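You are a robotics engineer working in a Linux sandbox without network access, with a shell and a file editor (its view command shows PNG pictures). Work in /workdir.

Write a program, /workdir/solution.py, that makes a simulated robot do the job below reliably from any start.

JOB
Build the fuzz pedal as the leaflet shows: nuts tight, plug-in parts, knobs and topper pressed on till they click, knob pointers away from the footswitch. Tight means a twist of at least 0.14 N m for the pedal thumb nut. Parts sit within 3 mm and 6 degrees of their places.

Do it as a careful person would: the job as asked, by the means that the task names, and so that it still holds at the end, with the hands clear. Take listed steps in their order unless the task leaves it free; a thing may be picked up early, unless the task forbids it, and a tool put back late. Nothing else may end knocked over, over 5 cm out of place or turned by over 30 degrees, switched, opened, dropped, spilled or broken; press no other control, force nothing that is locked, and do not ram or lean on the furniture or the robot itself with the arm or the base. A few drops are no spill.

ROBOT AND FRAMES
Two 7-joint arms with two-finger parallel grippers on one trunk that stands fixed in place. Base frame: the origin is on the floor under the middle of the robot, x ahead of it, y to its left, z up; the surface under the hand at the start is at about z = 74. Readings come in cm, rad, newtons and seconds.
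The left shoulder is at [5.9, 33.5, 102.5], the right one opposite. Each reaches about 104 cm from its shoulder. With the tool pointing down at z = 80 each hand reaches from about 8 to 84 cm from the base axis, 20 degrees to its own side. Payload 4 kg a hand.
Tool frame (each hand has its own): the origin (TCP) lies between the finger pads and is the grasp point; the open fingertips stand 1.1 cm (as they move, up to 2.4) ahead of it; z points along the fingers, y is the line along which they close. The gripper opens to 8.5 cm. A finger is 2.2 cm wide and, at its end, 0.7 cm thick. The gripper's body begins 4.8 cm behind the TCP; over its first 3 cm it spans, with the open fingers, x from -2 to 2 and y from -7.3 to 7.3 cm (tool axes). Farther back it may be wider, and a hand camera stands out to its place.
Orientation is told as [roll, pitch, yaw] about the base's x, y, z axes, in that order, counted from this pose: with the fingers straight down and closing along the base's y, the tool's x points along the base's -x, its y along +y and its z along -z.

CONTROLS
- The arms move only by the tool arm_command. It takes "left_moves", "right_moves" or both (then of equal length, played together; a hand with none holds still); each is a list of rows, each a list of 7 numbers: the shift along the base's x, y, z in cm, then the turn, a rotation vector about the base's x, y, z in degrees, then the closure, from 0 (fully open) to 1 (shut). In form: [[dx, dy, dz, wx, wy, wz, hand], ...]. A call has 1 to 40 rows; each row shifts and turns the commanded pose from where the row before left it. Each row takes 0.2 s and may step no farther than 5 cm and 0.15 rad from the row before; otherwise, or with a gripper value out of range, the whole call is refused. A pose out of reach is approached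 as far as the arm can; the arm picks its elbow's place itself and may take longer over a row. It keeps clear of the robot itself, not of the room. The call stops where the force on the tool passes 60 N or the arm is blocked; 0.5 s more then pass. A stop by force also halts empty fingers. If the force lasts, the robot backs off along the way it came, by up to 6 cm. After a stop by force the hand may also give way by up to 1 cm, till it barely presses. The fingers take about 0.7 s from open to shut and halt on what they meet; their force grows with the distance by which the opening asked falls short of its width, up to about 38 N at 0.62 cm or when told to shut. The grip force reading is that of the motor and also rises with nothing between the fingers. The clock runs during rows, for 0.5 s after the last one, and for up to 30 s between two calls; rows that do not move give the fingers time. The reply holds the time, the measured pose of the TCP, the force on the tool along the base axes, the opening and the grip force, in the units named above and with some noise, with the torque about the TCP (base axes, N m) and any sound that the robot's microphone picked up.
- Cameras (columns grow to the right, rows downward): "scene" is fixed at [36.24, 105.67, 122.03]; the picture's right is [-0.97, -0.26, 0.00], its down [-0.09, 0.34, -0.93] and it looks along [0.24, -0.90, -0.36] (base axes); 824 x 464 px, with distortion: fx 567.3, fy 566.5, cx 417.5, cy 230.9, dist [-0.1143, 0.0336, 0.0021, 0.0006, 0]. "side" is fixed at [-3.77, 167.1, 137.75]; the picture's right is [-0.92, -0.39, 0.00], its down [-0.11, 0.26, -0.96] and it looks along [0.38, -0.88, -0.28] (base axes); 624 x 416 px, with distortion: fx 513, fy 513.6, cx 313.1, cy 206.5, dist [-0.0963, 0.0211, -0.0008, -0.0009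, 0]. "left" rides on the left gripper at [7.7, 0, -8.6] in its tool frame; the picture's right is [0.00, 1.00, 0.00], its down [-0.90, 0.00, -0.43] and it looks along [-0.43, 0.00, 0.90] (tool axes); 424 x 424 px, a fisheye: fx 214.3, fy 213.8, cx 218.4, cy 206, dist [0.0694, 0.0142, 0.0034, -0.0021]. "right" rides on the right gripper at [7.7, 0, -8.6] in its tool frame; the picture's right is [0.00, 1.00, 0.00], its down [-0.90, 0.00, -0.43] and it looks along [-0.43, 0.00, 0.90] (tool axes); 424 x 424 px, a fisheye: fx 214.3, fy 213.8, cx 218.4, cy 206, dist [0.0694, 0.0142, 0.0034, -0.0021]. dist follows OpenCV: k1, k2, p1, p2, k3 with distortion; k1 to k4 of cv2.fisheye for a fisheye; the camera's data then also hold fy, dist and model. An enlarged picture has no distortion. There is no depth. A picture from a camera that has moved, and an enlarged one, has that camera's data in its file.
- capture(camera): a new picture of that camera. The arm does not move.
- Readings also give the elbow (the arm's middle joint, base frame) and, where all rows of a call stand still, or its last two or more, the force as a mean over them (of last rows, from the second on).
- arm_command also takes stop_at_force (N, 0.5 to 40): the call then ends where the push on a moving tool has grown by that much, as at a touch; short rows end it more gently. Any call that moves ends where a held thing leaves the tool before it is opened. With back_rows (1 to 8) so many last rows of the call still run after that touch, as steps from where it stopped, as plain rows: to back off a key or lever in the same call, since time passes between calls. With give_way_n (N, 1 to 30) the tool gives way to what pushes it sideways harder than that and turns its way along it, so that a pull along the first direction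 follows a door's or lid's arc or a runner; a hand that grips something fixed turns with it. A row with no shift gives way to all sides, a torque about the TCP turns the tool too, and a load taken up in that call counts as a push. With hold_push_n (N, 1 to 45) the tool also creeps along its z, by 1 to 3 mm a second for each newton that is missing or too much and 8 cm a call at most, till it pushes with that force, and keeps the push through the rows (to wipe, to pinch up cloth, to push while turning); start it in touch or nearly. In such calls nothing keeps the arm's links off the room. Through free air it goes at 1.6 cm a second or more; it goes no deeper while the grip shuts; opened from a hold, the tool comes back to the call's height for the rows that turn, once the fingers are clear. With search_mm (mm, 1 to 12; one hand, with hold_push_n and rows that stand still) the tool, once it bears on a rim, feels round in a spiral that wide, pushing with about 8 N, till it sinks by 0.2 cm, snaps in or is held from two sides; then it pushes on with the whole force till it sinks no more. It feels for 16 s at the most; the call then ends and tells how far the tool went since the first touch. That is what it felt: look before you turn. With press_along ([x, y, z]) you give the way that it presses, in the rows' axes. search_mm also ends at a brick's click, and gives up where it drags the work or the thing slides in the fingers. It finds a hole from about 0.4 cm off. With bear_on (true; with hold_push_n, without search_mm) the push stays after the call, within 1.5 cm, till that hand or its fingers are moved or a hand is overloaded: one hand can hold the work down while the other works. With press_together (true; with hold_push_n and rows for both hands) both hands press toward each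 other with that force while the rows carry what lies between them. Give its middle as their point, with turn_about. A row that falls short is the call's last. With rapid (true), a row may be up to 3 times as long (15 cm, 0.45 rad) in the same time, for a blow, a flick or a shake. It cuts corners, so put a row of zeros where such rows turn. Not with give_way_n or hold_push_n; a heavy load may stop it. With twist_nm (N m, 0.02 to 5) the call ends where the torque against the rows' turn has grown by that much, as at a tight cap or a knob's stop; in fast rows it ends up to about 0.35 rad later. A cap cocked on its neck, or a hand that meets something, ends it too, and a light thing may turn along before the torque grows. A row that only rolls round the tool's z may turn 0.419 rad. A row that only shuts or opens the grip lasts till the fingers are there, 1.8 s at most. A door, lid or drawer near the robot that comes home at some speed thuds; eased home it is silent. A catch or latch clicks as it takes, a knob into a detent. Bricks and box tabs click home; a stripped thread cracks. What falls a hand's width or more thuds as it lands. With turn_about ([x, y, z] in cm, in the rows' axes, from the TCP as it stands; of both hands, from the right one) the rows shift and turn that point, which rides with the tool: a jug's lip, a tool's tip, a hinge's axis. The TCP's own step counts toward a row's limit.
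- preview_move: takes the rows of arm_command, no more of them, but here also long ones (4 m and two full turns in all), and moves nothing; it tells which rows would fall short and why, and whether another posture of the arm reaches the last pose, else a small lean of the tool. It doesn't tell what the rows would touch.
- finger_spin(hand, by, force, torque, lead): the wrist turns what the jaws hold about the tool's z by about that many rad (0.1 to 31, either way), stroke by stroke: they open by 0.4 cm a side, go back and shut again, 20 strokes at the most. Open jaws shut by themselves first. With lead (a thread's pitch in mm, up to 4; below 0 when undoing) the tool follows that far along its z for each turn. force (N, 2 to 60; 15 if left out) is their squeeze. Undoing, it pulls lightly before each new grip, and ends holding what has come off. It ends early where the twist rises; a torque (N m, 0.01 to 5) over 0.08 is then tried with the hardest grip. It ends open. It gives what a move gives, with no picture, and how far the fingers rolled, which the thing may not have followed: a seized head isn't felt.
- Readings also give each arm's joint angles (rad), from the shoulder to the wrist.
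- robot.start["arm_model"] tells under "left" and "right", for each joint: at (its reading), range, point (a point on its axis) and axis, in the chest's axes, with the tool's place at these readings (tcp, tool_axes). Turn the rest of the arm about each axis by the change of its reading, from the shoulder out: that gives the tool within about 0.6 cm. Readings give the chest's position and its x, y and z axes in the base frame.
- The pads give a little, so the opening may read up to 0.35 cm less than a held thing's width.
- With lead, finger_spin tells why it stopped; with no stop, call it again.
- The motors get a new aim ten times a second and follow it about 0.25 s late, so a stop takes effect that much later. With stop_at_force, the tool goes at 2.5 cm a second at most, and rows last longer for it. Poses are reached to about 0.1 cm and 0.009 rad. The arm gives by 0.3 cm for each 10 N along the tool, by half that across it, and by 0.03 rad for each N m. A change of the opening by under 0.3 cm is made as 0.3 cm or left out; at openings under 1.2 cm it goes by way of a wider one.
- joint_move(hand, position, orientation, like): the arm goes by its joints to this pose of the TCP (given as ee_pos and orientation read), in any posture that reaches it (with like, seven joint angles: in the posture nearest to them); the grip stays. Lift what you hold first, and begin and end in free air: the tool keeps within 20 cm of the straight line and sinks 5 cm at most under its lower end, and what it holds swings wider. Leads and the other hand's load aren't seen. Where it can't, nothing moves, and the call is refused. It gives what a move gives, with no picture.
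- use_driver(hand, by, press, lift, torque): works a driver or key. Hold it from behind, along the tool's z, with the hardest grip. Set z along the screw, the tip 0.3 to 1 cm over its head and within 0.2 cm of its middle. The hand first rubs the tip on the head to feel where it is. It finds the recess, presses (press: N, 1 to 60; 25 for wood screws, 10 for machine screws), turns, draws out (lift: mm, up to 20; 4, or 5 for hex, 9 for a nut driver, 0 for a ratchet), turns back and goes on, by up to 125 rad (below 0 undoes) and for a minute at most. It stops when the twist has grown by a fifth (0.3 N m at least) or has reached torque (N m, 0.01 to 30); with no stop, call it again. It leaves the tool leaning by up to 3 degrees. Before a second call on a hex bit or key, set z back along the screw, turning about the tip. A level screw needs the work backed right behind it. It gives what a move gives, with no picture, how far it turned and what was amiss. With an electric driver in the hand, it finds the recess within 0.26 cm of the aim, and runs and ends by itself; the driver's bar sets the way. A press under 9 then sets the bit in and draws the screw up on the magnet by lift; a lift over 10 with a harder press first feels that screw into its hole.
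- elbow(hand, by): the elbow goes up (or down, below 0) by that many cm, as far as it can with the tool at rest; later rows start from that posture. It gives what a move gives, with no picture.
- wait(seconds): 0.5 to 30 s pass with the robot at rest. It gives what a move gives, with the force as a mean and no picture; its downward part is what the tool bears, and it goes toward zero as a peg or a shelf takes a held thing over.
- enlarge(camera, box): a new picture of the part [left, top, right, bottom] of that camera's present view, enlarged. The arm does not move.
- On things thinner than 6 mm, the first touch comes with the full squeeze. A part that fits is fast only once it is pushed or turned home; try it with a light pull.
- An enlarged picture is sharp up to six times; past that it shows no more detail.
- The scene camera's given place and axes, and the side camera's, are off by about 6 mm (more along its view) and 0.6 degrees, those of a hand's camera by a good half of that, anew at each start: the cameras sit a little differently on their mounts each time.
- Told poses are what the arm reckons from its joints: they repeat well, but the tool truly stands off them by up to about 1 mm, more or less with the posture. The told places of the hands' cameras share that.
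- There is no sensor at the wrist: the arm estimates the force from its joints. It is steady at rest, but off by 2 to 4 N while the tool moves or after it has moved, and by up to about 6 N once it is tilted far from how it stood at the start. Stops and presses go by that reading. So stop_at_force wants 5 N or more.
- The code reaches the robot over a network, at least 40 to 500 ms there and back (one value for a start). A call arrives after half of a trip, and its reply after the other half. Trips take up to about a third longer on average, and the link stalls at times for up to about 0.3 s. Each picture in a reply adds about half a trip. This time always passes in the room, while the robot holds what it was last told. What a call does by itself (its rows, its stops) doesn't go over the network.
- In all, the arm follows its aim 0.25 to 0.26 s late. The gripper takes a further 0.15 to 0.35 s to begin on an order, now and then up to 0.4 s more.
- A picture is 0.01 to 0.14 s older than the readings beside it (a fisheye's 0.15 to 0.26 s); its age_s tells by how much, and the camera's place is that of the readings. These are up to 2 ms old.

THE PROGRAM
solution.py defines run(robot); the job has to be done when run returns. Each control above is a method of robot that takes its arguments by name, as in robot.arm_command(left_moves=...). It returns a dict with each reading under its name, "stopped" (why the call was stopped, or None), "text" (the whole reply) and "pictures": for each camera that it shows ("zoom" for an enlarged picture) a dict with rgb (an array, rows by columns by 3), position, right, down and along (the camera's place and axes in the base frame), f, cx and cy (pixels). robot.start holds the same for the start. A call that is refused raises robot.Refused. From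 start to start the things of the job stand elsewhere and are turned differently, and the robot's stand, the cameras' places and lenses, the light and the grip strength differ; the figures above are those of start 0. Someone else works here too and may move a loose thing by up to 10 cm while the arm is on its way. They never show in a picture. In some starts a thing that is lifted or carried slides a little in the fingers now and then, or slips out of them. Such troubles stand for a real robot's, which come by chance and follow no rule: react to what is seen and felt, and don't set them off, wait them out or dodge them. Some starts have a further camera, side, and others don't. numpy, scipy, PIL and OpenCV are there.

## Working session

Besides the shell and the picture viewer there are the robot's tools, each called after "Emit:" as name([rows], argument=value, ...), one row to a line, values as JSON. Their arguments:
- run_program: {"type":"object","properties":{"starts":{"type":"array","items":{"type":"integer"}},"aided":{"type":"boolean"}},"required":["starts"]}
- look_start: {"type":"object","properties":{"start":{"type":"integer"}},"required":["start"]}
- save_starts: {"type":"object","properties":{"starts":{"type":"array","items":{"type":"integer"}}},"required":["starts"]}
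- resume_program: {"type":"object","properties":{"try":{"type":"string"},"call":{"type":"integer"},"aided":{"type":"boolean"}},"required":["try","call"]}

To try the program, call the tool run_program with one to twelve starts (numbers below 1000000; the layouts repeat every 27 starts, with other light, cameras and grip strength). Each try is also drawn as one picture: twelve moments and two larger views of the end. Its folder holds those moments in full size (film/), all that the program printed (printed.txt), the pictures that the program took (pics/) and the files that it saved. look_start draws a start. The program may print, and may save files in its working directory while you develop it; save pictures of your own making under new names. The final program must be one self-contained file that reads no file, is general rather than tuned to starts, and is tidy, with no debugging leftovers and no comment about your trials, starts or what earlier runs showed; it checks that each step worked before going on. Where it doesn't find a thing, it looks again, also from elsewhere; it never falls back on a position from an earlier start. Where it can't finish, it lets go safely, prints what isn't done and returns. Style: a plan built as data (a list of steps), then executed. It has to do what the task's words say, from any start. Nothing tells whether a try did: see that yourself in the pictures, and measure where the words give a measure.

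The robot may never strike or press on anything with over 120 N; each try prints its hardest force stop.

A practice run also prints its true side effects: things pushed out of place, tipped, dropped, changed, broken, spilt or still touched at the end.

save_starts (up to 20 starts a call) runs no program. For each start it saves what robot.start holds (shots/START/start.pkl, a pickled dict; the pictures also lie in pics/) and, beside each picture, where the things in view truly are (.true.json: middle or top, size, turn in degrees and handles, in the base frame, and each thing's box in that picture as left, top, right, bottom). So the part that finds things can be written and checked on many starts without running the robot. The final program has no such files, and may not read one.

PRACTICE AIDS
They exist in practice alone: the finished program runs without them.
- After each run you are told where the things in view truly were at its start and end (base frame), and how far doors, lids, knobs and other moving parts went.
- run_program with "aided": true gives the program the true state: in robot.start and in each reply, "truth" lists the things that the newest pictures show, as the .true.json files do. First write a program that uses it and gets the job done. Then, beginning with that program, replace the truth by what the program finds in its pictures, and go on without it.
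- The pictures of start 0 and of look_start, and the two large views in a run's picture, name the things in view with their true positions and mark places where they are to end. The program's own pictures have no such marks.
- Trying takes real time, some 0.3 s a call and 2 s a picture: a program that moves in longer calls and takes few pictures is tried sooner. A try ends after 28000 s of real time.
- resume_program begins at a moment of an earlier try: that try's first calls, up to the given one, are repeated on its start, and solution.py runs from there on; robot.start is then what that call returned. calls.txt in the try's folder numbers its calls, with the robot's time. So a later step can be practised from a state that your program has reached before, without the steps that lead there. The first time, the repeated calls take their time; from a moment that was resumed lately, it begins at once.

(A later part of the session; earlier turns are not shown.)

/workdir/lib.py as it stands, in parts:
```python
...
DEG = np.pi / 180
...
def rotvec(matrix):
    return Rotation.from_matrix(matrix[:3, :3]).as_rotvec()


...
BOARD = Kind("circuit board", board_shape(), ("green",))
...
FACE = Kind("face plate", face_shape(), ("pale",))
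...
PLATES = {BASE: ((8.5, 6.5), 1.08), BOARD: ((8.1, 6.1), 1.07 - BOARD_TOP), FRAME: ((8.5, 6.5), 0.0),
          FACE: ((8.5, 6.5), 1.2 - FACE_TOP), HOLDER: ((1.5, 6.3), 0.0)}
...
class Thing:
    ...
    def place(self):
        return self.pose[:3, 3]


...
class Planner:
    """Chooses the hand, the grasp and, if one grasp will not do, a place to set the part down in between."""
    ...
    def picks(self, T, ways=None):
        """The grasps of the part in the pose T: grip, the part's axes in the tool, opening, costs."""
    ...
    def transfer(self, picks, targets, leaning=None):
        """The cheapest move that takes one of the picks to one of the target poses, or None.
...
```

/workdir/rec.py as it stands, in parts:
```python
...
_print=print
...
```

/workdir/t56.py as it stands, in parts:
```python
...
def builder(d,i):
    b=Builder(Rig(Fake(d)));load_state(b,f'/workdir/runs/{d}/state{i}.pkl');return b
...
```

```bash
cd /workdir && cat src/p24_survey.py src/p15_models.py; cat t56.py fi.py build.py
```

```text
# ---------------------------------------------------------------------------- the bench seen from above

CELL = 0.1
CORNER, EXTENT = np.array([35.0, -75.0]), (800, 1500)
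MAT_HALF, MAT_MARGIN, MAT_THICKNESS = (16, 38), 0.4, 1.1


def cells(points):
    """The row and column of the bench's maps under each point."""
    index = np.round((np.asarray(points)[..., :2] - CORNER) / CELL).astype(int)
    return index[..., 0].clip(0, EXTENT[0] - 1), index[..., 1].clip(0, EXTENT[1] - 1)


def paint(chart, points, value):
    """Fills the hull of the points on a map of the bench."""
    corners = np.round((points[:, 1::-1] - CORNER[::-1]) / CELL * 16).astype(np.int32)
    return cv2.fillConvexPoly(chart, cv2.convexHull(corners), value, cv2.LINE_8, 4)


def disc(radius):
    return cv2.getStructuringElement(cv2.MORPH_ELLIPSE, (2 * round(radius / CELL) + 1,) * 2)


class Tile:
    """One survey picture laid flat on the bench, with the places in it that stand out."""

    def __init__(self, view, middle, level):
        self.view, self.middle, self.level = view, np.array([*middle, level]), level
        rows, columns = cells([self.middle - 18, self.middle + 18])
        self.window = np.s_[rows[0]:rows[1], columns[0]:columns[1]]
        self.points = np.dstack([*(np.mgrid[self.window] * CELL + CORNER[:, None, None]),
                                 np.full(np.mgrid[self.window][0].shape, level)])
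        uv = view.pixels(self.points)
        self.seen = view.shows(self.points.reshape(-1, 3), 1).reshape(uv.shape[:2])
        self.rgb = cv2.GaussianBlur(view.sample(uv, view.rgb), (0, 0), 1)
        self.image = view.sample(uv)

    @cached_property
    def contrast(self):
        """How far each place differs from the strips of bench both along and across it, from 0 to 1."""
        small = cv2.resize(self.image, None, fx=1 / 3, fy=1 / 3, interpolation=cv2.INTER_AREA)
        backs = [cv2.resize(ndimage.median_filter(small, size), self.image.shape[1::-1]) for size in ((35, 1, 1), (1, 35, 1))]
        return np.minimum(np.min([np.linalg.norm(self.image - back, axis=2) for back in backs], 0) / 35, 1)

    def spots(self, things):
        """Small patches that stand out and have sharp edges all round, leaving out known things."""
        free = (self.seen & ~self.cover(things, 0.3)).astype(np.float32)
        gx, gy = (cv2.Sobel(self.image, cv2.CV_32F, *order, scale=1 / 8) for order in ((1, 0), (0, 1)))
        weight = free / ((gx ** 2 + gy ** 2).sum(2) + 8 ** 2)
        xx, xy, yy = (cv2.GaussianBlur((a * b).sum(2) * weight, (0, 0), 0.6 / CELL) for a, b in ((gx, gx), (gx, gy), (gy, gy)))
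        all_round = (xx + yy) / 2 - np.hypot((xx - yy) / 2, xy)
        strength = np.sqrt(cv2.GaussianBlur(self.contrast * free, (0, 0), 0.45 / CELL)) * np.minimum(all_round / 0.16, 1)
        peaks = (strength >= cv2.dilate(strength, disc(0.9))) & (strength > 0.12)
        return [(float(strength[tuple(index)]), self.points[tuple(index)]) for index in np.argwhere(peaks)]

    def cover(self, things, margin):
        """Where the things hide the bench in this picture."""
        chart, eye = np.zeros(EXTENT, np.uint8), self.view.eye
        for thing in things:
            for corners in thing.kind.shape.corners:
                rays = at(thing.pose, corners) - eye
                paint(chart, eye + rays * (self.level - eye[2]) / rays[:, 2:], 1)
        return cv2.dilate(chart[self.window], disc(margin)) > 0


def mosaic(tiles):
    """A map of the bench in colour, each place from the tile nearest to it, and which tile that is."""
    rgb, source, nearest = np.zeros((*EXTENT, 3), np.uint8), np.full(EXTENT, -1, np.int8), np.full(EXTENT, 99, np.float32)
    for number, tile in enumerate(tiles):
        distance = np.linalg.norm(tile.points - tile.middle, axis=2)
        better = tile.seen & (distance <= nearest[tile.window])
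        rgb[tile.window][better], nearest[tile.window][better] = tile.rgb[better], distance[better]
        source[tile.window][better] = number
    return rgb, source


def best_patch(mask, half, yaws, hollow=False):
    """The place and turn at which a rectangle best covers a mask and no more, and how well."""
    coarse = 4
    mask = cv2.resize(mask.astype(np.float32), None, fx=1 / coarse, fy=1 / coarse, interpolation=cv2.INTER_AREA)
    steps = np.arange(-int(np.hypot(*half) / CELL / coarse) - 5, int(np.hypot(*half) / CELL / coarse) + 6) * CELL * coarse
    grid, best = np.stack(np.meshgrid(steps, steps, indexing="ij"), -1), (-1, None)
    for yaw in yaws:
        outside = (abs(grid @ rot(yaw * Z)[:2, :2]) - half).max(-1)
        inner, outer = (abs(outside + 0.2) < 0.8, abs(outside - 2) < 0.7) if hollow else (outside < 0, abs(outside - 0.8) < 0.6)
        score = cv2.filter2D(mask, -1, (inner / inner.sum() - outer / outer.sum()).astype(np.float32),
                             borderType=cv2.BORDER_CONSTANT)
        if score.max() > best[0]:
            place = CORNER + (np.add(np.unravel_index(score.argmax(), score.shape), 0.375)) * coarse * CELL
            best = (float(score.max()), pose([*place, 0], rot(yaw * Z)))
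    return best


def find_plate(views, kind, T):
    """Fits one of the big parts, which lies level somewhere near T, perhaps the other way round."""
    views = [v for v in views if len(v.outline(kind.shape, T)[0]) > 20]
    fits = [Fit(T, 0.0, 0)]
    for flip in [] if not views else [0] if kind.same else [0, np.pi]:
        poses = [pose(T[:3, 3], rot((flip + yaw) * Z) @ T[:3, :3]) for yaw in np.linspace(-6, 6, 11) * DEG]
        start = scan(views, kind.shape, poses, lattice(1.2, 0, 0.1), 0.22)[0][1]
        slack = (1, 1, 0.3, 0.01, 0.01, 0.2)
        fits.append(fit(views, kind.shape, fit(views, kind.shape, start, 0.4, slack).pose, 0.12, slack))
    return max(fits, key=lambda result: result.score)


def find_tipped_plate(views, kind, T, middle):
    """Fits one of the big parts, turned much as in T, that may lie tipped and at any height near middle."""
    yaws = np.add.outer([0] if kind.same else [0, 180], [-8, -4, 0, 4, 8]).ravel() * DEG
    turns = [rot(lean * DEG) @ rot(yaw * Z) @ T[:3, :3] for lean in lattice(27, 0, 9) for yaw in yaws]
    found = scan(views, kind.shape, [pose(middle - R @ (SLABS.get(kind, 2) * Z), R) for R in turns], lattice(2.8, 3.5, 0.35), 0.45)
    slack = (2, 2, 2, 0.5, 0.5, 0.5)
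    fits = [refit(views, kind.shape, fit(views, kind.shape, start, 0.9, slack).pose, (0.25, 0.5), slack) for _, start in found[:8]]
    return max(fits, key=lambda result: result.score)


def find_mat(tiles, masks, level):
    half = np.subtract(MAT_HALF, MAT_MARGIN)
    _, T = best_patch(masks["blue"], half, np.arange(-20, 21, 2) * DEG)
    corners = [(*(half * s), 0) for s in ((1, 1), (1, -1), (-1, -1), (-1, 1))]
    border = Shape(marks=[Stroke(a, b) for a, b in zip(corners, np.roll(corners, 1, 0))], step=0.5)
    T, views = shifted(T, level * Z), [tile.view for tile in tiles]
    start = scan(views, border, [turned(T, a * DEG * Z, T[:3, 3]) for a in np.arange(-1.5, 1.6, 0.25)], lattice(1.2, 0, 0.1), 0.15)
    return fit(views, border, start[0][1], 0.2, (1, 1, 0.05, 0.001, 0.001, 0.1))

# ---------------------------------------------------------------------------- the gripper

PAD_HALF = 1.1
FULL_OPENING = 8.53


def tip_of(opening):
    """How far the fingertips stand ahead of the TCP; they swing on links 5.75 cm long."""
    return float(np.sqrt(5.75 ** 2 - (opening / 2 - 0.57) ** 2) - 3.3)


def gripper_boxes(opening):
    tip, inner = tip_of(opening), opening / 2
    boxes = [Box((-2, 2), (-4.2, 4.2), (-4.8, -10)), Box((-3.8, 3.8), (-3.8, 3.8), (-9.8, -20)),
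             Box((-5.6, -3), (-1.7, 1.7), (-8, -12.2)), Box((6, 8.8), (-1.4, 1.4), (-8.4, -12)),
             Box((3, 9.8), (-1.4, 1.4), (-9.6, -13)), Box((0, 7.7), (-4.6, 4.6), (-13.8, -17)),
             Box((-4.8, 4.8), (-4.8, 4.8), (-20, -36))]
    for s in (-1, 1):
        boxes += [Box((-PAD_HALF, PAD_HALF), (s * inner, s * (inner + 0.68)), (tip, tip - 3.8)),
                  Box((-0.85, 0.85), (s * (inner + 0.6), s * (inner + 1.35)), (tip - 0.65, tip - 3.8)),
                  Box((-1.4, 1.4), (s * (inner + 0.1), s * (inner + 2.2)), (tip - 3.7, tip - 5)),
                  Box((-1.7, 1.7), (s * (inner + 0.1), s * (inner + 3.5)), (tip - 4.4, tip - 6.5)),
                  Box((-2, 2), (s * min(inner + 0.05, 1.5), s * (6.4 + opening / 8)), (tip - 6, -10))]
    return boxes


def gripper_shape(opening):
    shape = Shape()
    shape.solid = gripper_boxes(opening)[7:] + gripper_boxes(opening)[:1]
    return shape


def pad_marks(opening):
    """The lines of the two finger pads that the hand's camera sees."""
    tip, marks = tip_of(opening), []
    for s in (-1, 1):
        y = s * opening / 2
        marks += [Stroke((x, y + s * d, tip - 3.6), (x, y + s * d, tip - 0.7)) for x, d in ((1.1, 0.149), (1.1, 0.657), (-1.1, 0))]
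        marks += [Stroke((1.1, y + s * 0.25, tip - 3.747), (1.1, y + s * 0.6, tip - 3.747)),
                  Stroke((1, y + s * 0.05, tip - 0.194), (1, y + s * 0.55, tip - 0.194))]
    return Shape(marks=marks, step=0.015)


# ---------------------------------------------------------------------------- the parts

POSTS = [(7, 5), (7, -5), (-7, 5), (-7, -5)]
POTS = [(3.6, 3.4), (3.6, 0), (3.6, -3.4)]
SOCKETS = [(0.6, 4.2), (0.6, -4.2)]
MODULE_SOCKET, CRADLE, FOOTSWITCH = (0.6, 0), (-2.6, 0), (-5.8, 0)
BOARD_TOP, FACE_TOP, POST_TOP = 1.36, 4.2, 5.3
UNDERSIDE = [(2, 0)]


@dataclass(eq=False)
class Kind:
    """A sort of part. same lists the half turns that leave it as it was; round ones also spin freely."""
    name: str
    shape: Shape
    colours: tuple
    same: tuple = ()
    round: bool = False

    @cached_property
    def hull(self):
        """Points all over the part, its pins or legs included."""
        return np.concatenate([self.shape.skin] + PRONGS.get(self, []))


def spacer_shape():
    return Shape([Cone(0.7, -0.6, 0.6)], [Ring(0.3, 0.6), Ring(0.3, -0.6, side=-1)])


def nut_shape():
    return Shape([Cone(1.035, -0.3, 0.6), Cone(0.645, -0.6, -0.3, rims=(True, False))],
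                 [Ring(0.28, 0.6), Ring(0.28, -0.6, side=-1)])


def transistor_shape():
    legs = [Stroke((*xy, -0.68), (*xy, -1.08)) for xy in 0.2 * circle(0.2, 1)[0][::2, :2]]
    return Shape([Cone(0.45, -0.49, 0.575, rims=(False, True)), Cone(0.51, -0.6, -0.49, sides=False)],
                 hints=legs, step=0.06)


def module_shape():
    pins = [Stroke((0, y + side, -0.7), (0, y + side, -1.12)) for y in np.linspace(-0.7, 0.7, 6) for side in (-0.06, 0.06)]
    return Shape([Box((-0.59, 0.59), (-1.09, 1.09), (-0.64, 0.64))], hints=pins, step=0.08)


def battery_shape():
    band = []
    for y, s in itertools.product((-0.65, 0.65), (-1, 1)):
        band += [Stroke((-1.2, y, s * 0.85), (1.2, y, s * 0.85), s * Z), Stroke((s * 1.3, y, -0.75), (s * 1.3, y, 0.75), s * X)]
    return Shape([Box((-1.265, 1.265), (-2.37, 2.37), (-0.815, 0.815))], band)


def knob_shape():
    return Shape([Cone(1.08, -0.9, 0.88, top=0.97)], [Ring(0.33, -0.9, side=-1)])


def base_shape():
    posts = [Cone(0.24, 0.3, 5.15, xy, rims=(False, False)) for xy in POSTS]
    return Shape([Box((-8.5, 8.5), (-6.5, 6.5), (-0.3, 0), UNDERSIDE)] + posts,
                 bulk=[Cone(0.2, 5.1, POST_TOP, xy) for xy in POSTS], step=0.12)


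def board_shape():
    (m, _), (c, _), (f, _), z = MODULE_SOCKET, CRADLE, FOOTSWITCH, BOARD_TOP
    solids = [Box((-8.1, 8.1), (-6.1, 6.1), (z - 0.16, z), UNDERSIDE), Box((f - 0.9, f + 0.9), (-0.9, 0.9), (z, z + 1.8)),
              Box((m - 0.6, m + 0.6), (-1.1, 1.1), (z, z + 0.6), UNDERSIDE),
              Cone(0.5, z + 3.4, z + 4.4, FOOTSWITCH, rims=(False, False))]
    solids += [Cone(0.6, z, z + 0.6, xy, rims=(False, True), sides=False) for xy in SOCKETS]
    solids += [Cone(0.85, z, z + 1.3, xy, rims=(False, True), sides=False) for xy in POTS]
    solids += [Cone(0.3, z + 3.1, z + 4.15, xy, rims=(False, False)) for xy in POTS]
    marks = [Ring(0.3, z, xy) for xy in POSTS] + [Ring(0.3, z + 0.6, xy) for xy in SOCKETS]
    bulk = [Cone(0.35, z + 1.3, z + 3.1, xy) for xy in POTS] + [Cone(0.6, z + 1.8, z + 3.4, FOOTSWITCH)]
    for s in (-1, 1):
        bulk += [Box((c - 1.6, c + 1.6), (s * 2.5, s * 2.7), (z, z + 0.6))]
        bulk += [Box((c + t * 1.4, c + t * 1.6), (s * 0.8, s * 2.7), (z, z + 0.6)) for t in (-1, 1)]
    return Shape(solids, marks, bulk, step=0.12)


def frame_shape():
    walls, marks = [], []
    for s in (-1, 1):
        walls += [Box((-8.5, 8.5), (s * 6.25, s * 6.5), (0, 4)), Box((s * 8.25, s * 8.5), (-6.5, 6.5), (0, 4)),
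                  Box((-1.8, 1.8), (s * 6.5, s * 6.75), (1.3, 2.7))]
        for x, y, z, inward in ((8.5, 6.5, 4, 0), (8.25, 6.25, 4, 0), (8.5, 6.5, 0, -1), (8.25, 6.25, 0, 1)):
            marks += [Stroke((-x, s * y, z), (x, s * y, z), -s * inward * Y if inward else Z),
                      Stroke((s * x, -y, z), (s * x, y, z), -s * inward * X if inward else Z)]
    return Shape(marks=marks, bulk=walls, step=0.12)


def face_shape():
    z = FACE_TOP
    holes = [Ring(0.3, z, xy) for xy in POSTS] + [Ring(0.45, z, xy) for xy in POTS] + [Ring(0.7, z, FOOTSWITCH)]
    handle = [Box((0.15, 0.85), (-3.8, 3.8), (z + 1.7, z + 2.4))] + [Cone(0.35, z, z + 1.7, (0.5, y)) for y in (-3.5, 3.5)]
    return Shape([Box((-8.5, 8.5), (-6.5, 6.5), (z - 0.2, z), UNDERSIDE)], holes, handle, step=0.12)


SPACER = Kind("spacer", spacer_shape(), ("pale",), (X,), True)
NUT = Kind("thumb nut", nut_shape(), ("gold",), (), True)
TRANSISTOR = Kind("transistor", transistor_shape(), (), (), True)
MODULE = Kind("module", module_shape(), ("red",), (Z,))
BATTERY = Kind("battery", battery_shape(), ("gold", "dark"), (X, Y, Z))
TOPPER = Kind("topper", Shape([Cone(1.25, -0.6, 0.6, top=1.12)], [Ring(0.54, -0.6, side=-1)]), (), (), True)
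BLACK_KNOB, TEAL_KNOB, RED_KNOB = (Kind(f"{name} knob", knob_shape(), (colour,), (), True)
                                   for name, colour in (("black", "dark"), ("teal", "teal"), ("red", "red")))
BASE = Kind("base", base_shape(), ("dark",), (Z,))
BOARD = Kind("circuit board", board_shape(), ("green",))
FRAME = Kind("wall frame", frame_shape(), ("orange",), (Z,))
FACE = Kind("face plate", face_shape(), ("pale",))
HOLDER = Kind("holder", Shape([Box((-1.5, 1.5), (-6.3, 6.3), (0, 0.8), UNDERSIDE)], step=0.12), ("dark",), (Z,))
RESTS = {kind: Kind(f"{kind.name}'s rests", Shape(bulk=[Box((-x, x), (s * (y - 0.55), s * (y + 0.55)), (0, 0.95)) for s in (-1, 1)]), ())
         for kind, x, y in ((BOARD, 6.15, 3.4), (FACE, 7.15, 3.55))}
MAT = Kind("mat", Shape(bulk=[Box((-16, 16), (-38, 38), (-1.1, 0))]), ("blue",))
KNOBS = [BLACK_KNOB, TEAL_KNOB, RED_KNOB]
SMALL_KINDS = [SPACER, NUT, *KNOBS, TOPPER, TRANSISTOR, MODULE, BATTERY]

# The big parts: half their length and width, and the height of their origin over the mat as they lie ready.
PLATES = {BASE: ((8.5, 6.5), 1.08), BOARD: ((8.1, 6.1), 1.07 - BOARD_TOP), FRAME: ((8.5, 6.5), 0.0),
          FACE: ((8.5, 6.5), 1.2 - FACE_TOP), HOLDER: ((1.5, 6.3), 0.0)}
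SLABS = {BASE: 0.0, BOARD: BOARD_TOP, FACE: FACE_TOP}

# For round parts: the width, and the stretch of the axis along which the pads touch.
BARRELS = {SPACER: (1.4, -0.6, 0.6), NUT: (2.07, -0.3, 0.6), TRANSISTOR: (0.95, -0.5, 0.57), TOPPER: (2.45, -0.6, 0.6),
           **{knob: (2.12, -0.9, 0.88) for knob in KNOBS}}

BORE = Shape(marks=[mark for mark in NUT.shape.drawn if isinstance(mark, Ring)], bulk=NUT.shape.solid, step=0.04)

# Pins and legs, as corner points.
PRONGS = {TRANSISTOR: [Cone(0.27, -1.1, -0.6).skin(0.3)], MODULE: [Box((-0.2, 0.2), (-0.78, 0.78), (-1.15, -0.64)).skin(0.3)]}
import sys,pickle,os
os.chdir('/tmp');sys.path.insert(0,'/workdir')
exec(open('/workdir/lib.py').read()+open('/workdir/rec.py').read())
class Fake:
    Refused=Exception
    def __init__(s,d):s.start=pickle.load(open(f'/workdir/runs/{d}/start.pkl','rb'))
def builder(d,i):
    b=Builder(Rig(Fake(d)));load_state(b,f'/workdir/runs/{d}/state{i}.pkl');return b
if __name__=='__main__':
  for d in('028_start15','028_start3'):
    b=builder(d,21);step=PLAN[20];seat=b.seat_of(step)
    _print(d,seat[:3,3],b.stretch(seat[:3,3]),[(t.kind.name,t.place) for t in b.bench.loose])
    th=[t for t in b.bench.loose if t.kind is NUT][0]
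    P=Planner(b.bench,th);picks=P.picks(th.pose);seats=seat_poses(NUT,seat)
    m=P.transfer(picks,seats,straight_down);_print(m and m.cost)
    for az in range(0,360,30):
        ax=tool_axes(az*DEG,0);tool=pose(seat[:3,3]+.15*Z-ax@[0,0,tip_of(2.07)],ax)
        c=P.site(seat[:3,3]+.15*Z,ax,2.07,2.67)
        _print(az,[[round(h.strain(shifted(tool,z*Z)),2) for z in(0,HOVER)] for h in b.rig.hands],[round(h.forearm(shifted(tool,HOVER*Z)[:3,3],-Z)[1],2) for h in b.rig.hands],None if c is None else c.min(1))
# dev only: opens the fingers on the way to practise the recovery
_follow=Hand.follow
_rng=np.random.default_rng(int.from_bytes(__import__('os').urandom(4),'little'));_DROPS={}
def follow(self,poses,rest=0,**o):
    poses=list(poses)
    if self.load and _s._getframe(1).f_code.co_name=='cross_to' and len(poses)>5 and gap(self.aim,poses[-1])>6:
        key=STEP[0]
        if not _DROPS.get(key) and _rng.random()<(P_BIG if self.burdened else P_SMALL):
            _DROPS[key]=1;k=int(_rng.integers(1,len(poses)-2));rows=[];prev=self.aim
            if k<34:
                for i,T in enumerate((poses+[poses[-1]]*4)[:k+5]):
                    rows.append([*map(float,T[:3,3]-prev[:3,3]),*map(float,rotvec(T[:3,:3]@prev[:3,:3].T)/DEG),self.closure if i<k else max(0.,1-(self.opening+2)/8.53)]);prev=T
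                r=self.rig.call('arm_command',**{f'{self.name}_moves':rows});self.aim=self.pose if r['stopped'] else prev
                _follow(self,[self.aim],3)
                dbg('DROP',self.load.kind.name,'at',poses[k][:3,3],'row',k,'of',len(poses));_print('dropped on purpose:',self.load.kind.name)
                return 'let fall for practice'
    return _follow(self,poses,rest,**o)
Hand.follow=follow
STEP=[None];_perform=Builder.perform
def perform(self,step,later):
    STEP[0]=len(later);return _perform(self,step,later)
Builder.perform=perform
P_BIG,P_SMALL=0.4,0.22
SKIP=(17,18,19,20,21)
def run(robot):dev_run(robot,cap=6600)
import glob,sys,os
def text(extra=None):
    t=''.join(open(f).read() for f in sorted(glob.glob('/workdir/src/p*.py')))
    return t
if __name__=='__main__':
    t=text()
    open('/workdir/lib.py','w').write(t)
    if len(sys.argv)>1:
        for a in sys.argv[1:]:
            if a!='final': t+='\n\n'+open(a).read()
        open('/workdir/solution.py','w').write(t.rstrip()+'\n')
```

```bash
cd /workdir && cat src/p30_hands.py; cat rec.py full.py sv.py
```

```text
# ---------------------------------------------------------------------------- arms and cameras

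TOOL_DOWN = np.diag([-1.0, 1.0, -1.0])
MOUNT = pose([7.69, 0, -8.59], np.stack([Y, unit([-0.9027, 0, -0.4303]), unit([-0.4303, 0, 0.9027])], 1))
UPPER_ARM, FOREARM, WRIST_TO_TCP = 42.1, 31.4, 31.0
FULL_STRETCH = 72.6
CARRY_LEVEL = 88.0
EASY_POSTURE = [0, 0.3, 0, 1.8, 0, 1.0, 0]


class Trouble(Exception):
    """A step did not go as it should."""


class OutOfReach(Trouble):
    """An arm cannot get where it would have to be."""


class Rig:
    """The robot and its latest readings."""

    def __init__(self, robot):
        self.robot, self.readings, self.sounds = robot, dict(robot.start), ""
        self.hands = [Hand(self, "left"), Hand(self, "right")]

    def call(self, control, **arguments):
        try:
            reply = getattr(self.robot, control)(**arguments)
        except self.robot.Refused as refusal:
            raise Trouble(f"{control} was refused: {refusal}") from None
        self.readings.update(reply)
        self.sounds += reply["text"].partition("heard:")[2].partition("\n")[0]
        return reply

    def heard(self, *sounds):
        return any(sound in self.sounds for sound in sounds)


class Hand:
    def __init__(self, rig, name):
        self.rig, self.name = rig, name
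        self.side = 1 if name == "left" else -1
        self.shoulder = np.add(rig.readings["arm_model"][name]["point"][1], rig.readings["chest position"])
        self.lens = rig.readings["pictures"][name]
        self.mount, self.aim, self.closure, self.load = MOUNT, self.pose, 0.0, None
        self.home = pose(self.shoulder + [40, 12 * self.side, -2], tool_axes(0, 10 * DEG))

    def reading(self, what):
        return np.array(self.rig.readings[f"{self.name}_{what}"], float)

    @property
    def pose(self):
        return pose(self.reading("ee_pos"), Rotation.from_euler("xyz", self.reading("orientation")).as_matrix() @ TOOL_DOWN)

    @property
    def opening(self):
        return float(self.reading("opening"))

    @property
    def burdened(self):
        return self.load is not None and self.load.kind in PLATES

    @property
    def wound_up(self):
        """Whether the elbow has swung far out or the wrist has come round the other way."""
        joints = self.reading("joint angles")
        return abs(joints[2]) > 1.7 or joints[5] < -0.8 or abs(joints[6]) > 2.9

    # The arm, taken with its elbow up.

    def forearm(self, position, pointing):
        """The forearm's axes (up, across, along) and the distance from shoulder to wrist."""
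        span = position - WRIST_TO_TCP * pointing - self.shoulder
        stretch, out = np.linalg.norm(span), unit(span)
        dip = np.arccos(np.clip((FOREARM ** 2 + stretch ** 2 - UPPER_ARM ** 2) / (2 * FOREARM * stretch), -1, 1))
        up = unit(Z - out[2] * out)
        along, up = np.cos(dip) * out - np.sin(dip) * up, np.sin(dip) * out + np.cos(dip) * up
        return np.stack([up, np.cross(along, up), along], 1), stretch

    def untwisted(self, position, pointing):
        axes = self.forearm(position, pointing)[0]
        return rot(turn_between(axes[:, 2], pointing)) @ axes

    def twist(self, T):
        """The tool's roll against the forearm: 0 with the camera on top."""
        return yaw_of(self.untwisted(T[:3, 3], T[:3, 2]).T @ T[:3, 0])

    def strain(self, T):
        """How near a pose is to the ends of the arm's range: 0 when easy, infinite when beyond."""
        axes, stretch = self.forearm(T[:3, 3], T[:3, 2])
        up, across, along = T[:3, 2] @ axes
        bend, twist = np.arccos(np.clip(along, -1, 1)), self.twist(T)
        last_joint = twist + np.arctan(across / (-up + 1e-9)) * min(1, bend / 0.5)
        excess = np.array([(stretch - 69) / (FULL_STRETCH - 69), (38 - stretch) / 8, (bend - 1.7) / 0.25,
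                           (max(abs(twist), abs(last_joint)) - 2.0) / 0.75])
        if excess.max() > 1:
            return np.inf
        return float((np.maximum(excess, 0) ** 2).sum() + max(0, 1 - bend / 0.3) * 0.5)

    def within_easy_turn(self, T):
        """Whether the tool can simply turn from where it is to a pose nearby."""
        return swivel(self.aim, T) < 25 * DEG and angle(T[:3, 2], -Z) < STEEPEST + 7 * DEG

    def sweep(self, start, end, twist):
        """Poses from start to end, one a row, that never roll the wrist past its stop."""
        swing, target = turn_between(start[:3, 2], end[:3, 2]), self.twist(end)

        def between(s):
            position = start[:3, 3] + s * (end[:3, 3] - start[:3, 3])
            axes = self.untwisted(position, rot(s * swing) @ start[:3, 2])
            return pose(position, axes @ rot((twist + s * (target - twist)) * Z))

        count = max(1, int(np.ceil(max(gap(start, end) / 4.1, np.linalg.norm(swing) / 0.14))))
        while True:
            poses = [start] + [between((k + 1) / count) for k in range(count)]
            worst = max(swivel(a, b) for a, b in zip(poses, poses[1:])) / 0.145
            if worst <= 1:
                return poses[1:]
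            count = max(count + 1, int(count * worst))

    def present_twist(self):
        joints = self.reading("joint angles")
        felt, twist = self.side * (joints[4] + joints[6]), self.twist(self.aim)
        return twist + 2 * np.pi * round((felt - twist) / (2 * np.pi))

    def overhead(self, T):
        """The pose at carrying height above T, drawn in toward the shoulder if the arm is too short."""
        T = shifted(T, max(0.0, CARRY_LEVEL + 2 * self.burdened - T[2, 3]) * Z)
        while self.forearm(T[:3, 3], T[:3, 2])[1] > FULL_STRETCH:
            T = shifted(T, 0.3 * unit(flat(self.shoulder + WRIST_TO_TCP * T[:3, 2] - T[:3, 3])))
        return T

    # Commands.

    def follow(self, poses, rest=0, **options):
        """Sends the tool through the poses and tells why it was stopped, if it was."""
        poses = list(poses) + [poses[-1] if poses else self.aim] * rest
        for first in range(0, len(poses), 40):
            rows, start = [], self.aim
            for before, T in zip([start] + poses[first:], poses[first:first + 40]):
                turn = rotvec(T[:3, :3] @ before[:3, :3].T) / DEG
                rows.append([*map(float, T[:3, 3] - before[:3, 3]), *map(float, turn), self.closure])
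            reply = self.rig.call("arm_command", **{f"{self.name}_moves": rows}, **options)
            self.aim, stopped = T, reply["stopped"]
            if "out of reach" in reply["text"]:
                self.aim = self.pose
                raise OutOfReach(f"the {self.name} arm cannot follow")
            if stopped and "row's line" in stopped or not stopped and "hold_push_n" in options:
                way = unit(options.get("press_along", T[:3, 3] - start[:3, 3]))
                self.aim = shifted(T, way * (way @ (self.pose[:3, 3] - T[:3, 3])))
            elif stopped:
                self.aim = self.pose
            still = rest > 1 and not options and first + 40 >= len(poses)
            if gap(self.aim, self.pose) > (0.35 if still else 1.5) or swivel(self.aim, self.pose) > (0.025 if still else 0.1):
                self.aim = self.pose
            if stopped:
                return stopped
        return None

    def slide(self, T, step=2.5, rest=0, **options):
        """Goes straight to a pose nearby."""
        return self.follow(straight(self.aim, T, step), rest, **options)

    def travel(self, T, rest=3):
        """Goes up to carrying height, across and down to a pose, with the other hand out of the way."""
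        for other in self.rig.hands:
            if other is not self and gap(other.aim, other.home) > 1:
                other.go_over(other.home)
        self.go_over(T, rest)

    def go_over(self, T, rest=0):
        with suppress(OutOfReach):
            self.cross_to(T, rest)
            if self.load or not self.wound_up:
                return
        self.unwind()
        self.cross_to(T, rest)

    def unwind(self):
        """Goes home and takes up an easy posture there."""
        with suppress(OutOfReach):
            self.slide(self.overhead(self.aim))
        with suppress(OutOfReach):
            self.follow(self.sweep(self.aim, self.home, self.present_twist()))
        angles = Rotation.from_matrix(self.home[:3, :3] @ TOOL_DOWN).as_euler("xyz")
        with suppress(Trouble):
            self.rig.call("joint_move", hand=self.name, position=self.home[:3, 3].tolist(), orientation=angles.tolist(), like=EASY_POSTURE)
        self.aim = self.pose

    def cross_to(self, T, rest):
        start, end = self.overhead(self.aim), self.overhead(T)
        poses = straight(start, end, 2.5) if self.burdened else self.sweep(start, end, self.present_twist())
        if self.load and not self.burdened:
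            start, *poses = self.load.lowered([start] + poses, self.aim[2, 3], T[2, 3])
            end = poses[-1]
        if gap(self.aim, start) > 0.1:
            poses = straight(self.aim, start, 3.5) + [start] + poses
        if gap(end, T) > 0.1:
            poses = poses + [end] + straight(end, T, 3)
        stopped = self.follow(poses, rest)
        if stopped:
            raise Trouble(f"the {self.name} hand was stopped on its way: {stopped}")

    def drag(self, T):
        """Draws what the fingers hold over the mat, making up for how far the arm lags behind under the load."""
        if self.slide(T, 0.5, rest=2, stop_at_force=28):
            return
        lag = flat(T[:3, 3] - self.pose[:3, 3])
        if not self.follow([shifted(self.aim, share * lag) for share in (0.3, 0.6, 1, 1, 1, 1, 0.5, 0, 0)]):
            self.aim = T

    def viewpoint(self, target, eye):
        """A tool pose that has the camera at eye, or as near it as the arm gets, and shows the target."""
        azimuth = yaw_of(eye - self.shoulder)
        for back in np.arange(0, 40, 1.5):
            place = eye - back * heading(azimuth)
            for tilt in np.array([15, 20, 25, 30, 35, 40]) * DEG:
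                axes = tool_axes(azimuth, tilt)
                T = pose(place - axes @ self.mount[:3, 3], axes)
                if self.strain(T) < 0.7 and angle(target - place, T[:3, 2]) < 46 * DEG:
                    return T
        raise OutOfReach(f"the {self.name} hand cannot look at {np.round(target, 1)}")

    def set_opening(self, width, now=True):
        self.closure = float(np.clip(1 - width / FULL_OPENING, 0, 1))
        if now:
            self.follow([self.aim])

    def calibrate(self):
        """Finds how the camera really sits on its mount from where it sees the finger pads."""
        toward = unit(MOUNT[:3, 3])
        for shift in (0 * X, -12 * X, 10 * X - 12 * self.side * Y):
            self.go_over(shifted(self.home, shift))
            views = []
            for width in (1.8, FULL_OPENING):
                self.set_opening(width)
                self.follow([], 2)
                tip, half = tip_of(self.opening), self.opening / 2 + 1
                view = self.look(at(self.pose, list(itertools.product((-1.1, 1.1), (-half, half), (tip, tip - 3.8)))), 0.5)
                view.camera, view.screens = MOUNT, []
                views.append(view)
            pads = [pad_marks(view.opening) for view in views]
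            depths = [pose(d * toward) for d in np.arange(-1.4, 1.4, 0.08)]
            start = scan(views, pads, depths, lattice(1.1, 0, 0.04) @ rot(turn_between(Z, toward)).T, 0.05)[0][1]
            fits = [fit(views, pads, shifted(start, d * Z), 0.12, (0.5, 0.5, 0.5, 0.012, 0.012, 0.012), np.eye(4))
                    for d in np.arange(-0.6, 0.61, 0.15)]
            result = max(fits, key=lambda each: each.score)
            if result.score > 0.7:
                self.mount = inv(result.pose) @ MOUNT
                return
        raise Trouble(f"the {self.name} camera does not show the finger pads clearly")

    def look(self, points, margin=0.0):
        """An enlarged picture of the given places."""
        tool = self.pose
        camera = tool @ self.mount
        p = at(inv(camera), np.atleast_2d(points))
        p = np.concatenate([p + margin * d for d in (X, -X, Y, -Y)])
        off_axis = np.maximum(np.hypot(p[:, 0], p[:, 1]), 1e-6)
        theta = np.arctan2(off_axis, p[:, 2])
        bent = theta * np.polyval([*self.lens["dist"][::-1], 1], theta ** 2)
        uv = p[:, :2] * (self.lens["f"] * bent / off_axis)[:, None] + [self.lens["cx"], self.lens["cy"]]
        size = len(self.lens["rgb"])
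        half = np.clip(np.ptp(uv, axis=0).max() / 2, size / 12, size / 2.6)
        middle = np.clip((uv.min(0) + uv.max(0)) / 2, half, size - half)
        box = [round(float(v)) for v in (*(middle - half), *(middle + half))]
        picture = self.rig.call("enlarge", camera=self.name, box=box)["pictures"]["zoom"]
        return View(picture, camera, tool, self.opening)


def straight(start, end, step):
    shift, turn = end[:3, 3] - start[:3, 3], rotvec(end[:3, :3] @ start[:3, :3].T)
    count = max(1, int(np.ceil(max(np.linalg.norm(shift) / step, np.linalg.norm(turn) / 0.1))))
    return [pose(start[:3, 3] + s * shift, rot(s * turn) @ start[:3, :3]) for s in np.arange(1, count + 1) / count]


def tool_axes(azimuth, tilt):
    """The tool leaning by tilt, its fingers pointing along azimuth, the camera on top."""
    return rot((azimuth + np.pi) * Z) @ rot(tilt * Y) @ TOOL_DOWN
import pickle as _pickle, time as _time, sys as _s
np.set_printoptions(precision=3,suppress=True,linewidth=200)
class Enough(BaseException):pass
DEV=open('dev.txt','w')
def dbg(*a):
    print(*a,file=DEV);DEV.flush()
def near(r,h):
    p=np.array(r[h+'_ee_pos']);T=[t for t in r.get('truth') or [] if max(t['size'])<6 and np.linalg.norm(t['centre']-p)<3.6]
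    if not T or r[h+'_gripper_force']<5:return ''
    t=min(T,key=lambda t:np.linalg.norm(t['centre']-p));return f"T{t['centre']}^{t['tilt']}".replace(' ','')
class Rec:
    """dev only: logs every call, and every view"""
    def __init__(s,robot,n0=0,cap=3000):
        s._r=robot;s.start=robot.start;s.cap=cap
        if 'arm_model' not in s.start or 'left' not in s.start.get('pictures',{}):
            base=_pickle.load(open(globals().get('BASE_PKL','/workdir/shots/0/start.pkl'),'rb'));s.start={**base,**robot.start,'pictures':base['pictures']}
        s.Refused=robot.Refused;s.n=n0;s.f=open('log.pkl','wb');s.last=robot.start;s.truth={};s.t0=_time.time()
        s._put('start',{},robot.start)
    def _put(s,name,k,r):
        q={a:b for a,b in r.items() if a!='pictures'}
        _pickle.dump((s.n,name,k,q),s.f);s.f.flush()
        s.last=r
    def __getattr__(s,name):
        def f(**k):
            if _time.time()-s.t0>s.cap:raise Enough()
            r=getattr(s._r,name)(**k);s.n+=1;s._put(name,k,r)
            if name!='enlarge':
                h=k.get('hand') or ('left' if 'left_moves' in k else 'right')
                fr=_s._getframe(1);names=[]
                while fr and len(names)<3:
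                    if fr.f_code.co_name not in('call','follow','slide','go_over','wrapped'):names.append(fr.f_code.co_name)
                    fr=fr.f_back
                snd=' '.join(l for l in r['text'].split('\n') if not l.startswith(('t:','left_','right_','chest','left joints','right joints','head pan','stops so far')))
                dbg(f"  {s.n} t{r['t']:.0f} {'<'.join(names[:2])} {h[0]}",np.array(r[h+'_ee_pos']),'F',np.array(r[h+'_force']),'w',r[h+'_opening'],near(r,h),snd.replace("the force on the tool changed by as much as was asked; the commanded pose now lies on the row's line, as far along as the tool got",'FORCE')[:300])
            return r
        return f
_views=open('views.pkl','wb')
_look=Hand.look
def _rlook(self,*a,**k):
    v=_look(self,*a,**k);r=self.rig.robot
    v.n=r.n;fr=_s._getframe(1)
    while fr.f_code.co_name in('picture','pictures'):fr=fr.f_back
    _pickle.dump(dict(n=r.n,hand=self.name,tag=globals().get('TAG') or fr.f_code.co_name,camera=v.camera,tool=v.tool,opening=v.opening,f=v.f,cx=v.centre[0],cy=v.centre[1],truth=r.last.get('truth'),jpg=cv2.imencode('.png',v.rgb)[1]),_views);_views.flush()
    return v
Hand.look=_rlook
KIND={k.name:k for k in SMALL_KINDS+list(PLATES)+list(RESTS.values())}
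def FIX(S):
    old=iter(RESTS.values());return [Thing(next(old) if n=='rests' else KIND[n],T) for n,T in S['fixtures']]
_fits=open('fits.pkl','wb');_fit=refit
def refit(views,shape,T,*a,**k):
    r=_fit(views,shape,T,*a,**k);who=_s._getframe(1).f_code.co_name
    if who in WATCH:
        name=[n for n,kk in KIND.items() if kk.shape is shape]+['S:'+kk.name for kk,sh in SIGHTS.items() if sh is shape]+['T:'+kk.name for kk,sh in TIPS.items() if sh is shape]+['?']
        _pickle.dump(dict(n=[v.n for v in views],who=who,shape=name[0],T0=T,T=r.pose,score=r.score,tool=who=='look_at_load'),_fits);_fits.flush()
        dbg(f'  {views[-1].n} fit {who} {name[0]} {r.score:.2f} n{r.points} d',r.pose[:3,3]-T[:3,3],'r',(rotvec(r.pose[:3,:3]@T[:3,:3].T)/DEG).round(1),'at',r.pose[:3,3])
    return r
WATCH={'confirm','look_at_load','sight_pedal','look_at_seat','sight_seat'}
_rec=recognise
def recognise(views,place,kinds):
    t=_time.process_time();f=_rec(views,place,kinds)
    dbg(f'  {views[0].n} rec {place[:2].round(1)} '+' '.join('%s %.2f t%d;'%(k.name,r.score,angle(r.pose[:3,2],Z)/DEG) for k,r in f[:2])+' %.1fs'%(_time.process_time()-t))
    return f
def tilt_of(R):return round(np.arcsin(R[2,0])/DEG)
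def az_of(R):return round(yaw_of(np.cross(R[:,1],Z)*-1)/DEG)
def desc(m,T):
    a=(T@inv(m.held))[:3,:3];b=(m.target@inv(m.held))[:3,:3];g=at(m.held,m.grip.middle)
    return f'{m.hand.name[0]} c{m.cost:.1f} {az_of(a)}/{tilt_of(a)}>{az_of(b)}/{tilt_of(b)} ({g[0]:.2f},{tip_of(m.grip.width)-g[2]:.2f}) w{m.grip.width:.2f}'
_pick=Handler.pick_up
def _rpick(self,thing,move):
    dbg('PICK',thing.kind.name,thing.place,'t%.0f'%(angle(thing.pose[:3,2],Z)/DEG),desc(move,thing.pose),'->',move.target[:3,3],'t%.0f'%(angle(move.target[:3,2],Z)/DEG))
    return _pick(self,thing,move)
Handler.pick_up=_rpick
def save_state(b,i):
    B=b.bench
    _pickle.dump(dict(n=b.rig.robot.n,i=i,mounts=[h.mount for h in b.rig.hands],aims=[h.aim for h in b.rig.hands],closures=[h.closure for h in b.rig.hands],mat=B.mat.pose,pedal=B.pedal,built=[(k.name,T) for k,T in B.built],
        loose=[(t.kind.name,t.pose,t.aligned) for t in B.loose],fixtures=[(t.kind.name,t.pose) for t in B.fixtures],clutter=B.clutter.astype(np.float16),
        extra={k:v for k,v in vars(b).items() if k in('pedal_home','last_seen')}),open(f'state{i}.pkl','wb'))
    dbg(f'STATE {i} call {b.rig.robot.n} real {_time.time()-b.rig.robot.t0:.0f} cpu {_time.process_time():.0f}')
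def load_state(b,f):
    S=_pickle.load(open(f,'rb'));B=b.bench
    for k,h in enumerate(b.rig.hands):
        h.mount=S['mounts'][k]
        if 'aims' in S:h.aim=S['aims'][k];h.closure=S['closures'][k]
    B.mat.pose=S['mat'];B.pedal=S['pedal'];B.clutter=S['clutter'].astype(np.float32)
    B.loose=[Thing(KIND[n],T,a) for n,T,a in S['loose']];B.fixtures=FIX(S)
    if 'built' in S:B.built=[(KIND[n],T) for n,T in S['built']]
    vars(b).update(S.get('extra',{}));B.ready={t.kind:shifted(t.pose,.15*Z) for t in B.loose if t.kind in PLATES}
    return S
def tru(rig,*names):
    for t in rig.readings.get('truth') or []:
        if any(n in t['name'] for n in names) and t['centre'][2]>76.3:dbg('   T',t['name'],t['centre'],t['yaw'],t['tilt'])

_print=print
def print(*a,**k):
    _print(*a,**k)
    if 'file' not in k:_print('!!',*a,file=DEV,flush=True)
def dev_run(robot,first=0,last=99,state=None,n0=0,cap=5000):
    _pickle.dump(robot.start,open('start.pkl','wb'))
    b=Builder(Rig(Rec(robot,n0,cap)))
    if state:load_state(b,state);b.bench.astray=False
    try:
        for i,step in list(enumerate(PLAN))[first:last]:
            if i in globals().get('SKIP',()):continue
            dbg('== step',i,step)
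            ok=b.perform(step,PLAN[i+1:])
            if step.kind:tru(b.rig,'base',step.kind.name.split()[-1])
            save_state(b,i+1)
            if not ok:
                print('FAILED',i,step)
                if step.kind in PLATES or step.kind is SPACER or step.kind is None:break
            if globals().get('AFTER'):AFTER(b,i,step)
        else:print('built')
        b.withdraw()
    except Enough:print('TIME CAP')
    return b
_tk=Bench.take_stock
def _rtk(self,w):
    _tk(self,w);dbg('STOCK call',self.rig.robot.n,'lacking',[k.name for k in self.lacking(w,[*SMALL_KINDS,*PLATES])])
    save_state(type('B',(),dict(bench=self,rig=self.rig))(),'S%d'%self.rig.robot.n)
Bench.take_stock=_rtk

_pointer=pointer_of
def pointer_of(views,T):
    r=_pointer(views,T);who=_s._getframe(1).f_code.co_name
    if who in('look_at_seat','look_at_load','AFTER','inspect'):dbg(f'  {views[-1].n} pointer {who}',None if r is None else round(r/DEG,1))
    return r
_inspect=Builder.inspect
def inspect(self,step):
    off=_inspect(self,step);seat=self.seat_of(step)
    T=[t for t in self.rig.readings.get('truth') or [] if np.linalg.norm(np.array(t['centre'])-seat[:3,3])<1.0 and max(t['size'])<6]
    dbg('INSPECT',step.kind.name,'d',off[:3,3].round(2),'r',(rotvec(off)/DEG).round(1),'lean %.1f'%(angle(off[:3,2],Z)/DEG),'truth',[(t['name'],t['tilt'],t['yaw']) for t in T],'pedal yaw %.1f'%(yaw_of(self.bench.pedal[:3,0])/DEG))
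    return off
Builder.inspect=inspect
WATCH|={'inspect'}
def run(robot):dev_run(robot,cap=9000)
"""python3 sv.py rundir firstcall stateName [kind]: redo the survey's spots offline"""
from dv import *
import sys
from types import SimpleNamespace as NS
def bench_of(d,state,n0,ntiles=10):
    S=pickle.load(open(f'{d}/state{state}.pkl','rb'))
    rig=Rig(NS(start=pickle.load(open(d+'/start.pkl','rb'))));B=Bench(rig)
    B.mat.pose=S['mat'];B.pedal=S['pedal'];B.clutter=S['clutter'].astype(np.float32);B.astray=False
    B.loose=[Thing(KIND[n],T,a) for n,T,a in S['loose']];B.fixtures=FIX(S)
    B.built=[(KIND[n],T) for n,T in S['built']]
    if n0 is not None:
        V=[]
        for r in iviews(d):
            if r['n']>=n0 and r['tag']=='photograph':V.append(mk(r))
            if len(V)==ntiles:break
        B.tiles=[Tile(v,m,B.mat.place[2]+.2) for v,m in zip(V,NEAR_TILES)]
    return B
if __name__=='__main__':
    B=bench_of('runs/'+sys.argv[1],sys.argv[3],int(sys.argv[2]))
    kinds=[k for k in SMALL_KINDS if len(sys.argv)<5 or sys.argv[4] in k.name]
    keep=B.loose;B.loose=[t for t in keep if t.kind in PLATES]
    rgb,src=mosaic(B.tiles);im=rgb[..., ::-1].copy()
    S=sorted(B.spots(False),key=lambda s:-s.promise(kinds))[:50]
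    for s in S:
        r,c=cells(s.place);cv2.circle(im,(int(c),int(r)),14,(255,0,255),1)
    im=np.ascontiguousarray(im[::-1,::-1][150:720,150:1350])
    for s in S:
        r,c=cells(s.place);cv2.putText(im,f'{s.promise(kinds):.2f}',(1499-int(c)-150+10,799-int(r)-150),0,.4,(0,255,255),1)
    cv2.imwrite('pics/a.png',im)
```

```bash
cd /workdir && python3 build.py && cat > t61.py <<'EOF'
from t56 import *
from t56 import _print
for d,s in (('031_start151','S386'),('031_start154','S370'),('031_start157','S814')):
    b=builder(d,s);be=b.bench
    _print(d,'pedal',be.pedal[:3,3].round(2),[(t.kind.name,t.place.round(1),(rotvec(t.pose)/DEG).round(0)) for t in be.loose if t.kind in PLATES])
    kind=BOARD if d[-1]!='7' else FACE
    for th in [t for t in be.loose if t.kind is kind]:
        P=Planner(be,th);picks=P.picks(th.pose);_print(len(picks),[round(p[3].min(),1) for p in picks][:10])
        m=P.transfer(picks,[be.ready[kind]]);_print('ready',be.ready[kind][:3,3],(rotvec(be.ready[kind])/DEG).round(0),m and m.cost)
        m=P.transfer(picks,[be.pedal]);_print('seat',m and m.cost)
EOF
python3 t61.py; ls runs/031_start151 runs/031_start154 runs/031_start157 runs/031_start158
```

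```text
031_start151 pedal [72.41 -2.32 76.25] [('circuit board', array([72.3, -0.8, 78.2]), array([30., -0.,  0.])), ('wall frame', array([ 73.5, -19.8,  75.1]), array([0., 0., 0.])), ('face plate', array([74. , 30.6, 72. ]), array([ 0., -1.,  0.]))]
0 []
ready [72.345 -0.755 78.342] [30. -0.  0.] None
seat None
031_start154 pedal [69.51 -2.36 75.85] [('circuit board', array([69.5, -0.9, 78.1]), array([30., -0.,  0.])), ('wall frame', array([ 73.6, -20.2,  74.9]), array([-0.,  0., -0.])), ('face plate', array([74.1, 30.5, 72.1]), array([ 0., -1.,  0.]))]
0 []
ready [69.48  -0.872 78.29 ] [30. -0.  0.] None
seat None
031_start157 pedal [72.55  2.39 76.08] [('face plate', array([73. ,  8.6, 76.2]), array([-33.,  -0.,   0.]))]
0 []
ready [72.952  8.555 76.389] [-33.  -0.   0.] None
seat None
runs/031_start151:
calls.txt
dev.txt
film
film.png
fits.pkl
log.pkl
pics
printed.txt
solution.py
start.pkl
state1.pkl
state2.pkl
state3.pkl
state4.pkl
state5.pkl
state6.pkl
state7.pkl
stateS151.pkl
stateS197.pkl
stateS325.pkl
stateS386.pkl
stateS414.pkl
stateS442.pkl
stateS470.pkl
stateS498.pkl
stateS526.pkl
stateS554.pkl
views.pkl

runs/031_start154:
calls.txt
dev.txt
film
film.png
fits.pkl
log.pkl
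pics
printed.txt
solution.py
start.pkl
state1.pkl
state2.pkl
state3.pkl
state4.pkl
state5.pkl
state6.pkl
state7.pkl
stateS164.pkl
stateS292.pkl
stateS370.pkl
stateS398.pkl
stateS426.pkl
stateS454.pkl
stateS482.pkl
stateS510.pkl
stateS538.pkl
views.pkl

runs/031_start157:
calls.txt
dev.txt
film
film.png
fits.pkl
log.pkl
pics
printed.txt
solution.py
start.pkl
state1.pkl
state10.pkl
state11.pkl
state12.pkl
state13.pkl
state14.pkl
state15.pkl
state16.pkl
state17.pkl
state2.pkl
state3.pkl
state4.pkl
state5.pkl
state6.pkl
state7.pkl
state8.pkl
state9.pkl
stateS146.pkl
stateS230.pkl
stateS289.pkl
stateS332.pkl
stateS403.pkl
stateS466.pkl
stateS719.pkl
stateS751.pkl
stateS814.pkl
stateS842.pkl
stateS870.pkl
views.pkl

runs/031_start158:
calls.txt
dev.txt
film
film.png
fits.pkl
log.pkl
pics
printed.txt
solution.py
start.pkl
state1.pkl
state10.pkl
state11.pkl
state12.pkl
state13.pkl
state14.pkl
state15.pkl
state16.pkl
state2.pkl
state3.pkl
state4.pkl
state5.pkl
state6.pkl
state7.pkl
state8.pkl
state9.pkl
stateS1059.pkl
stateS405.pkl
stateS699.pkl
views.pkl
```

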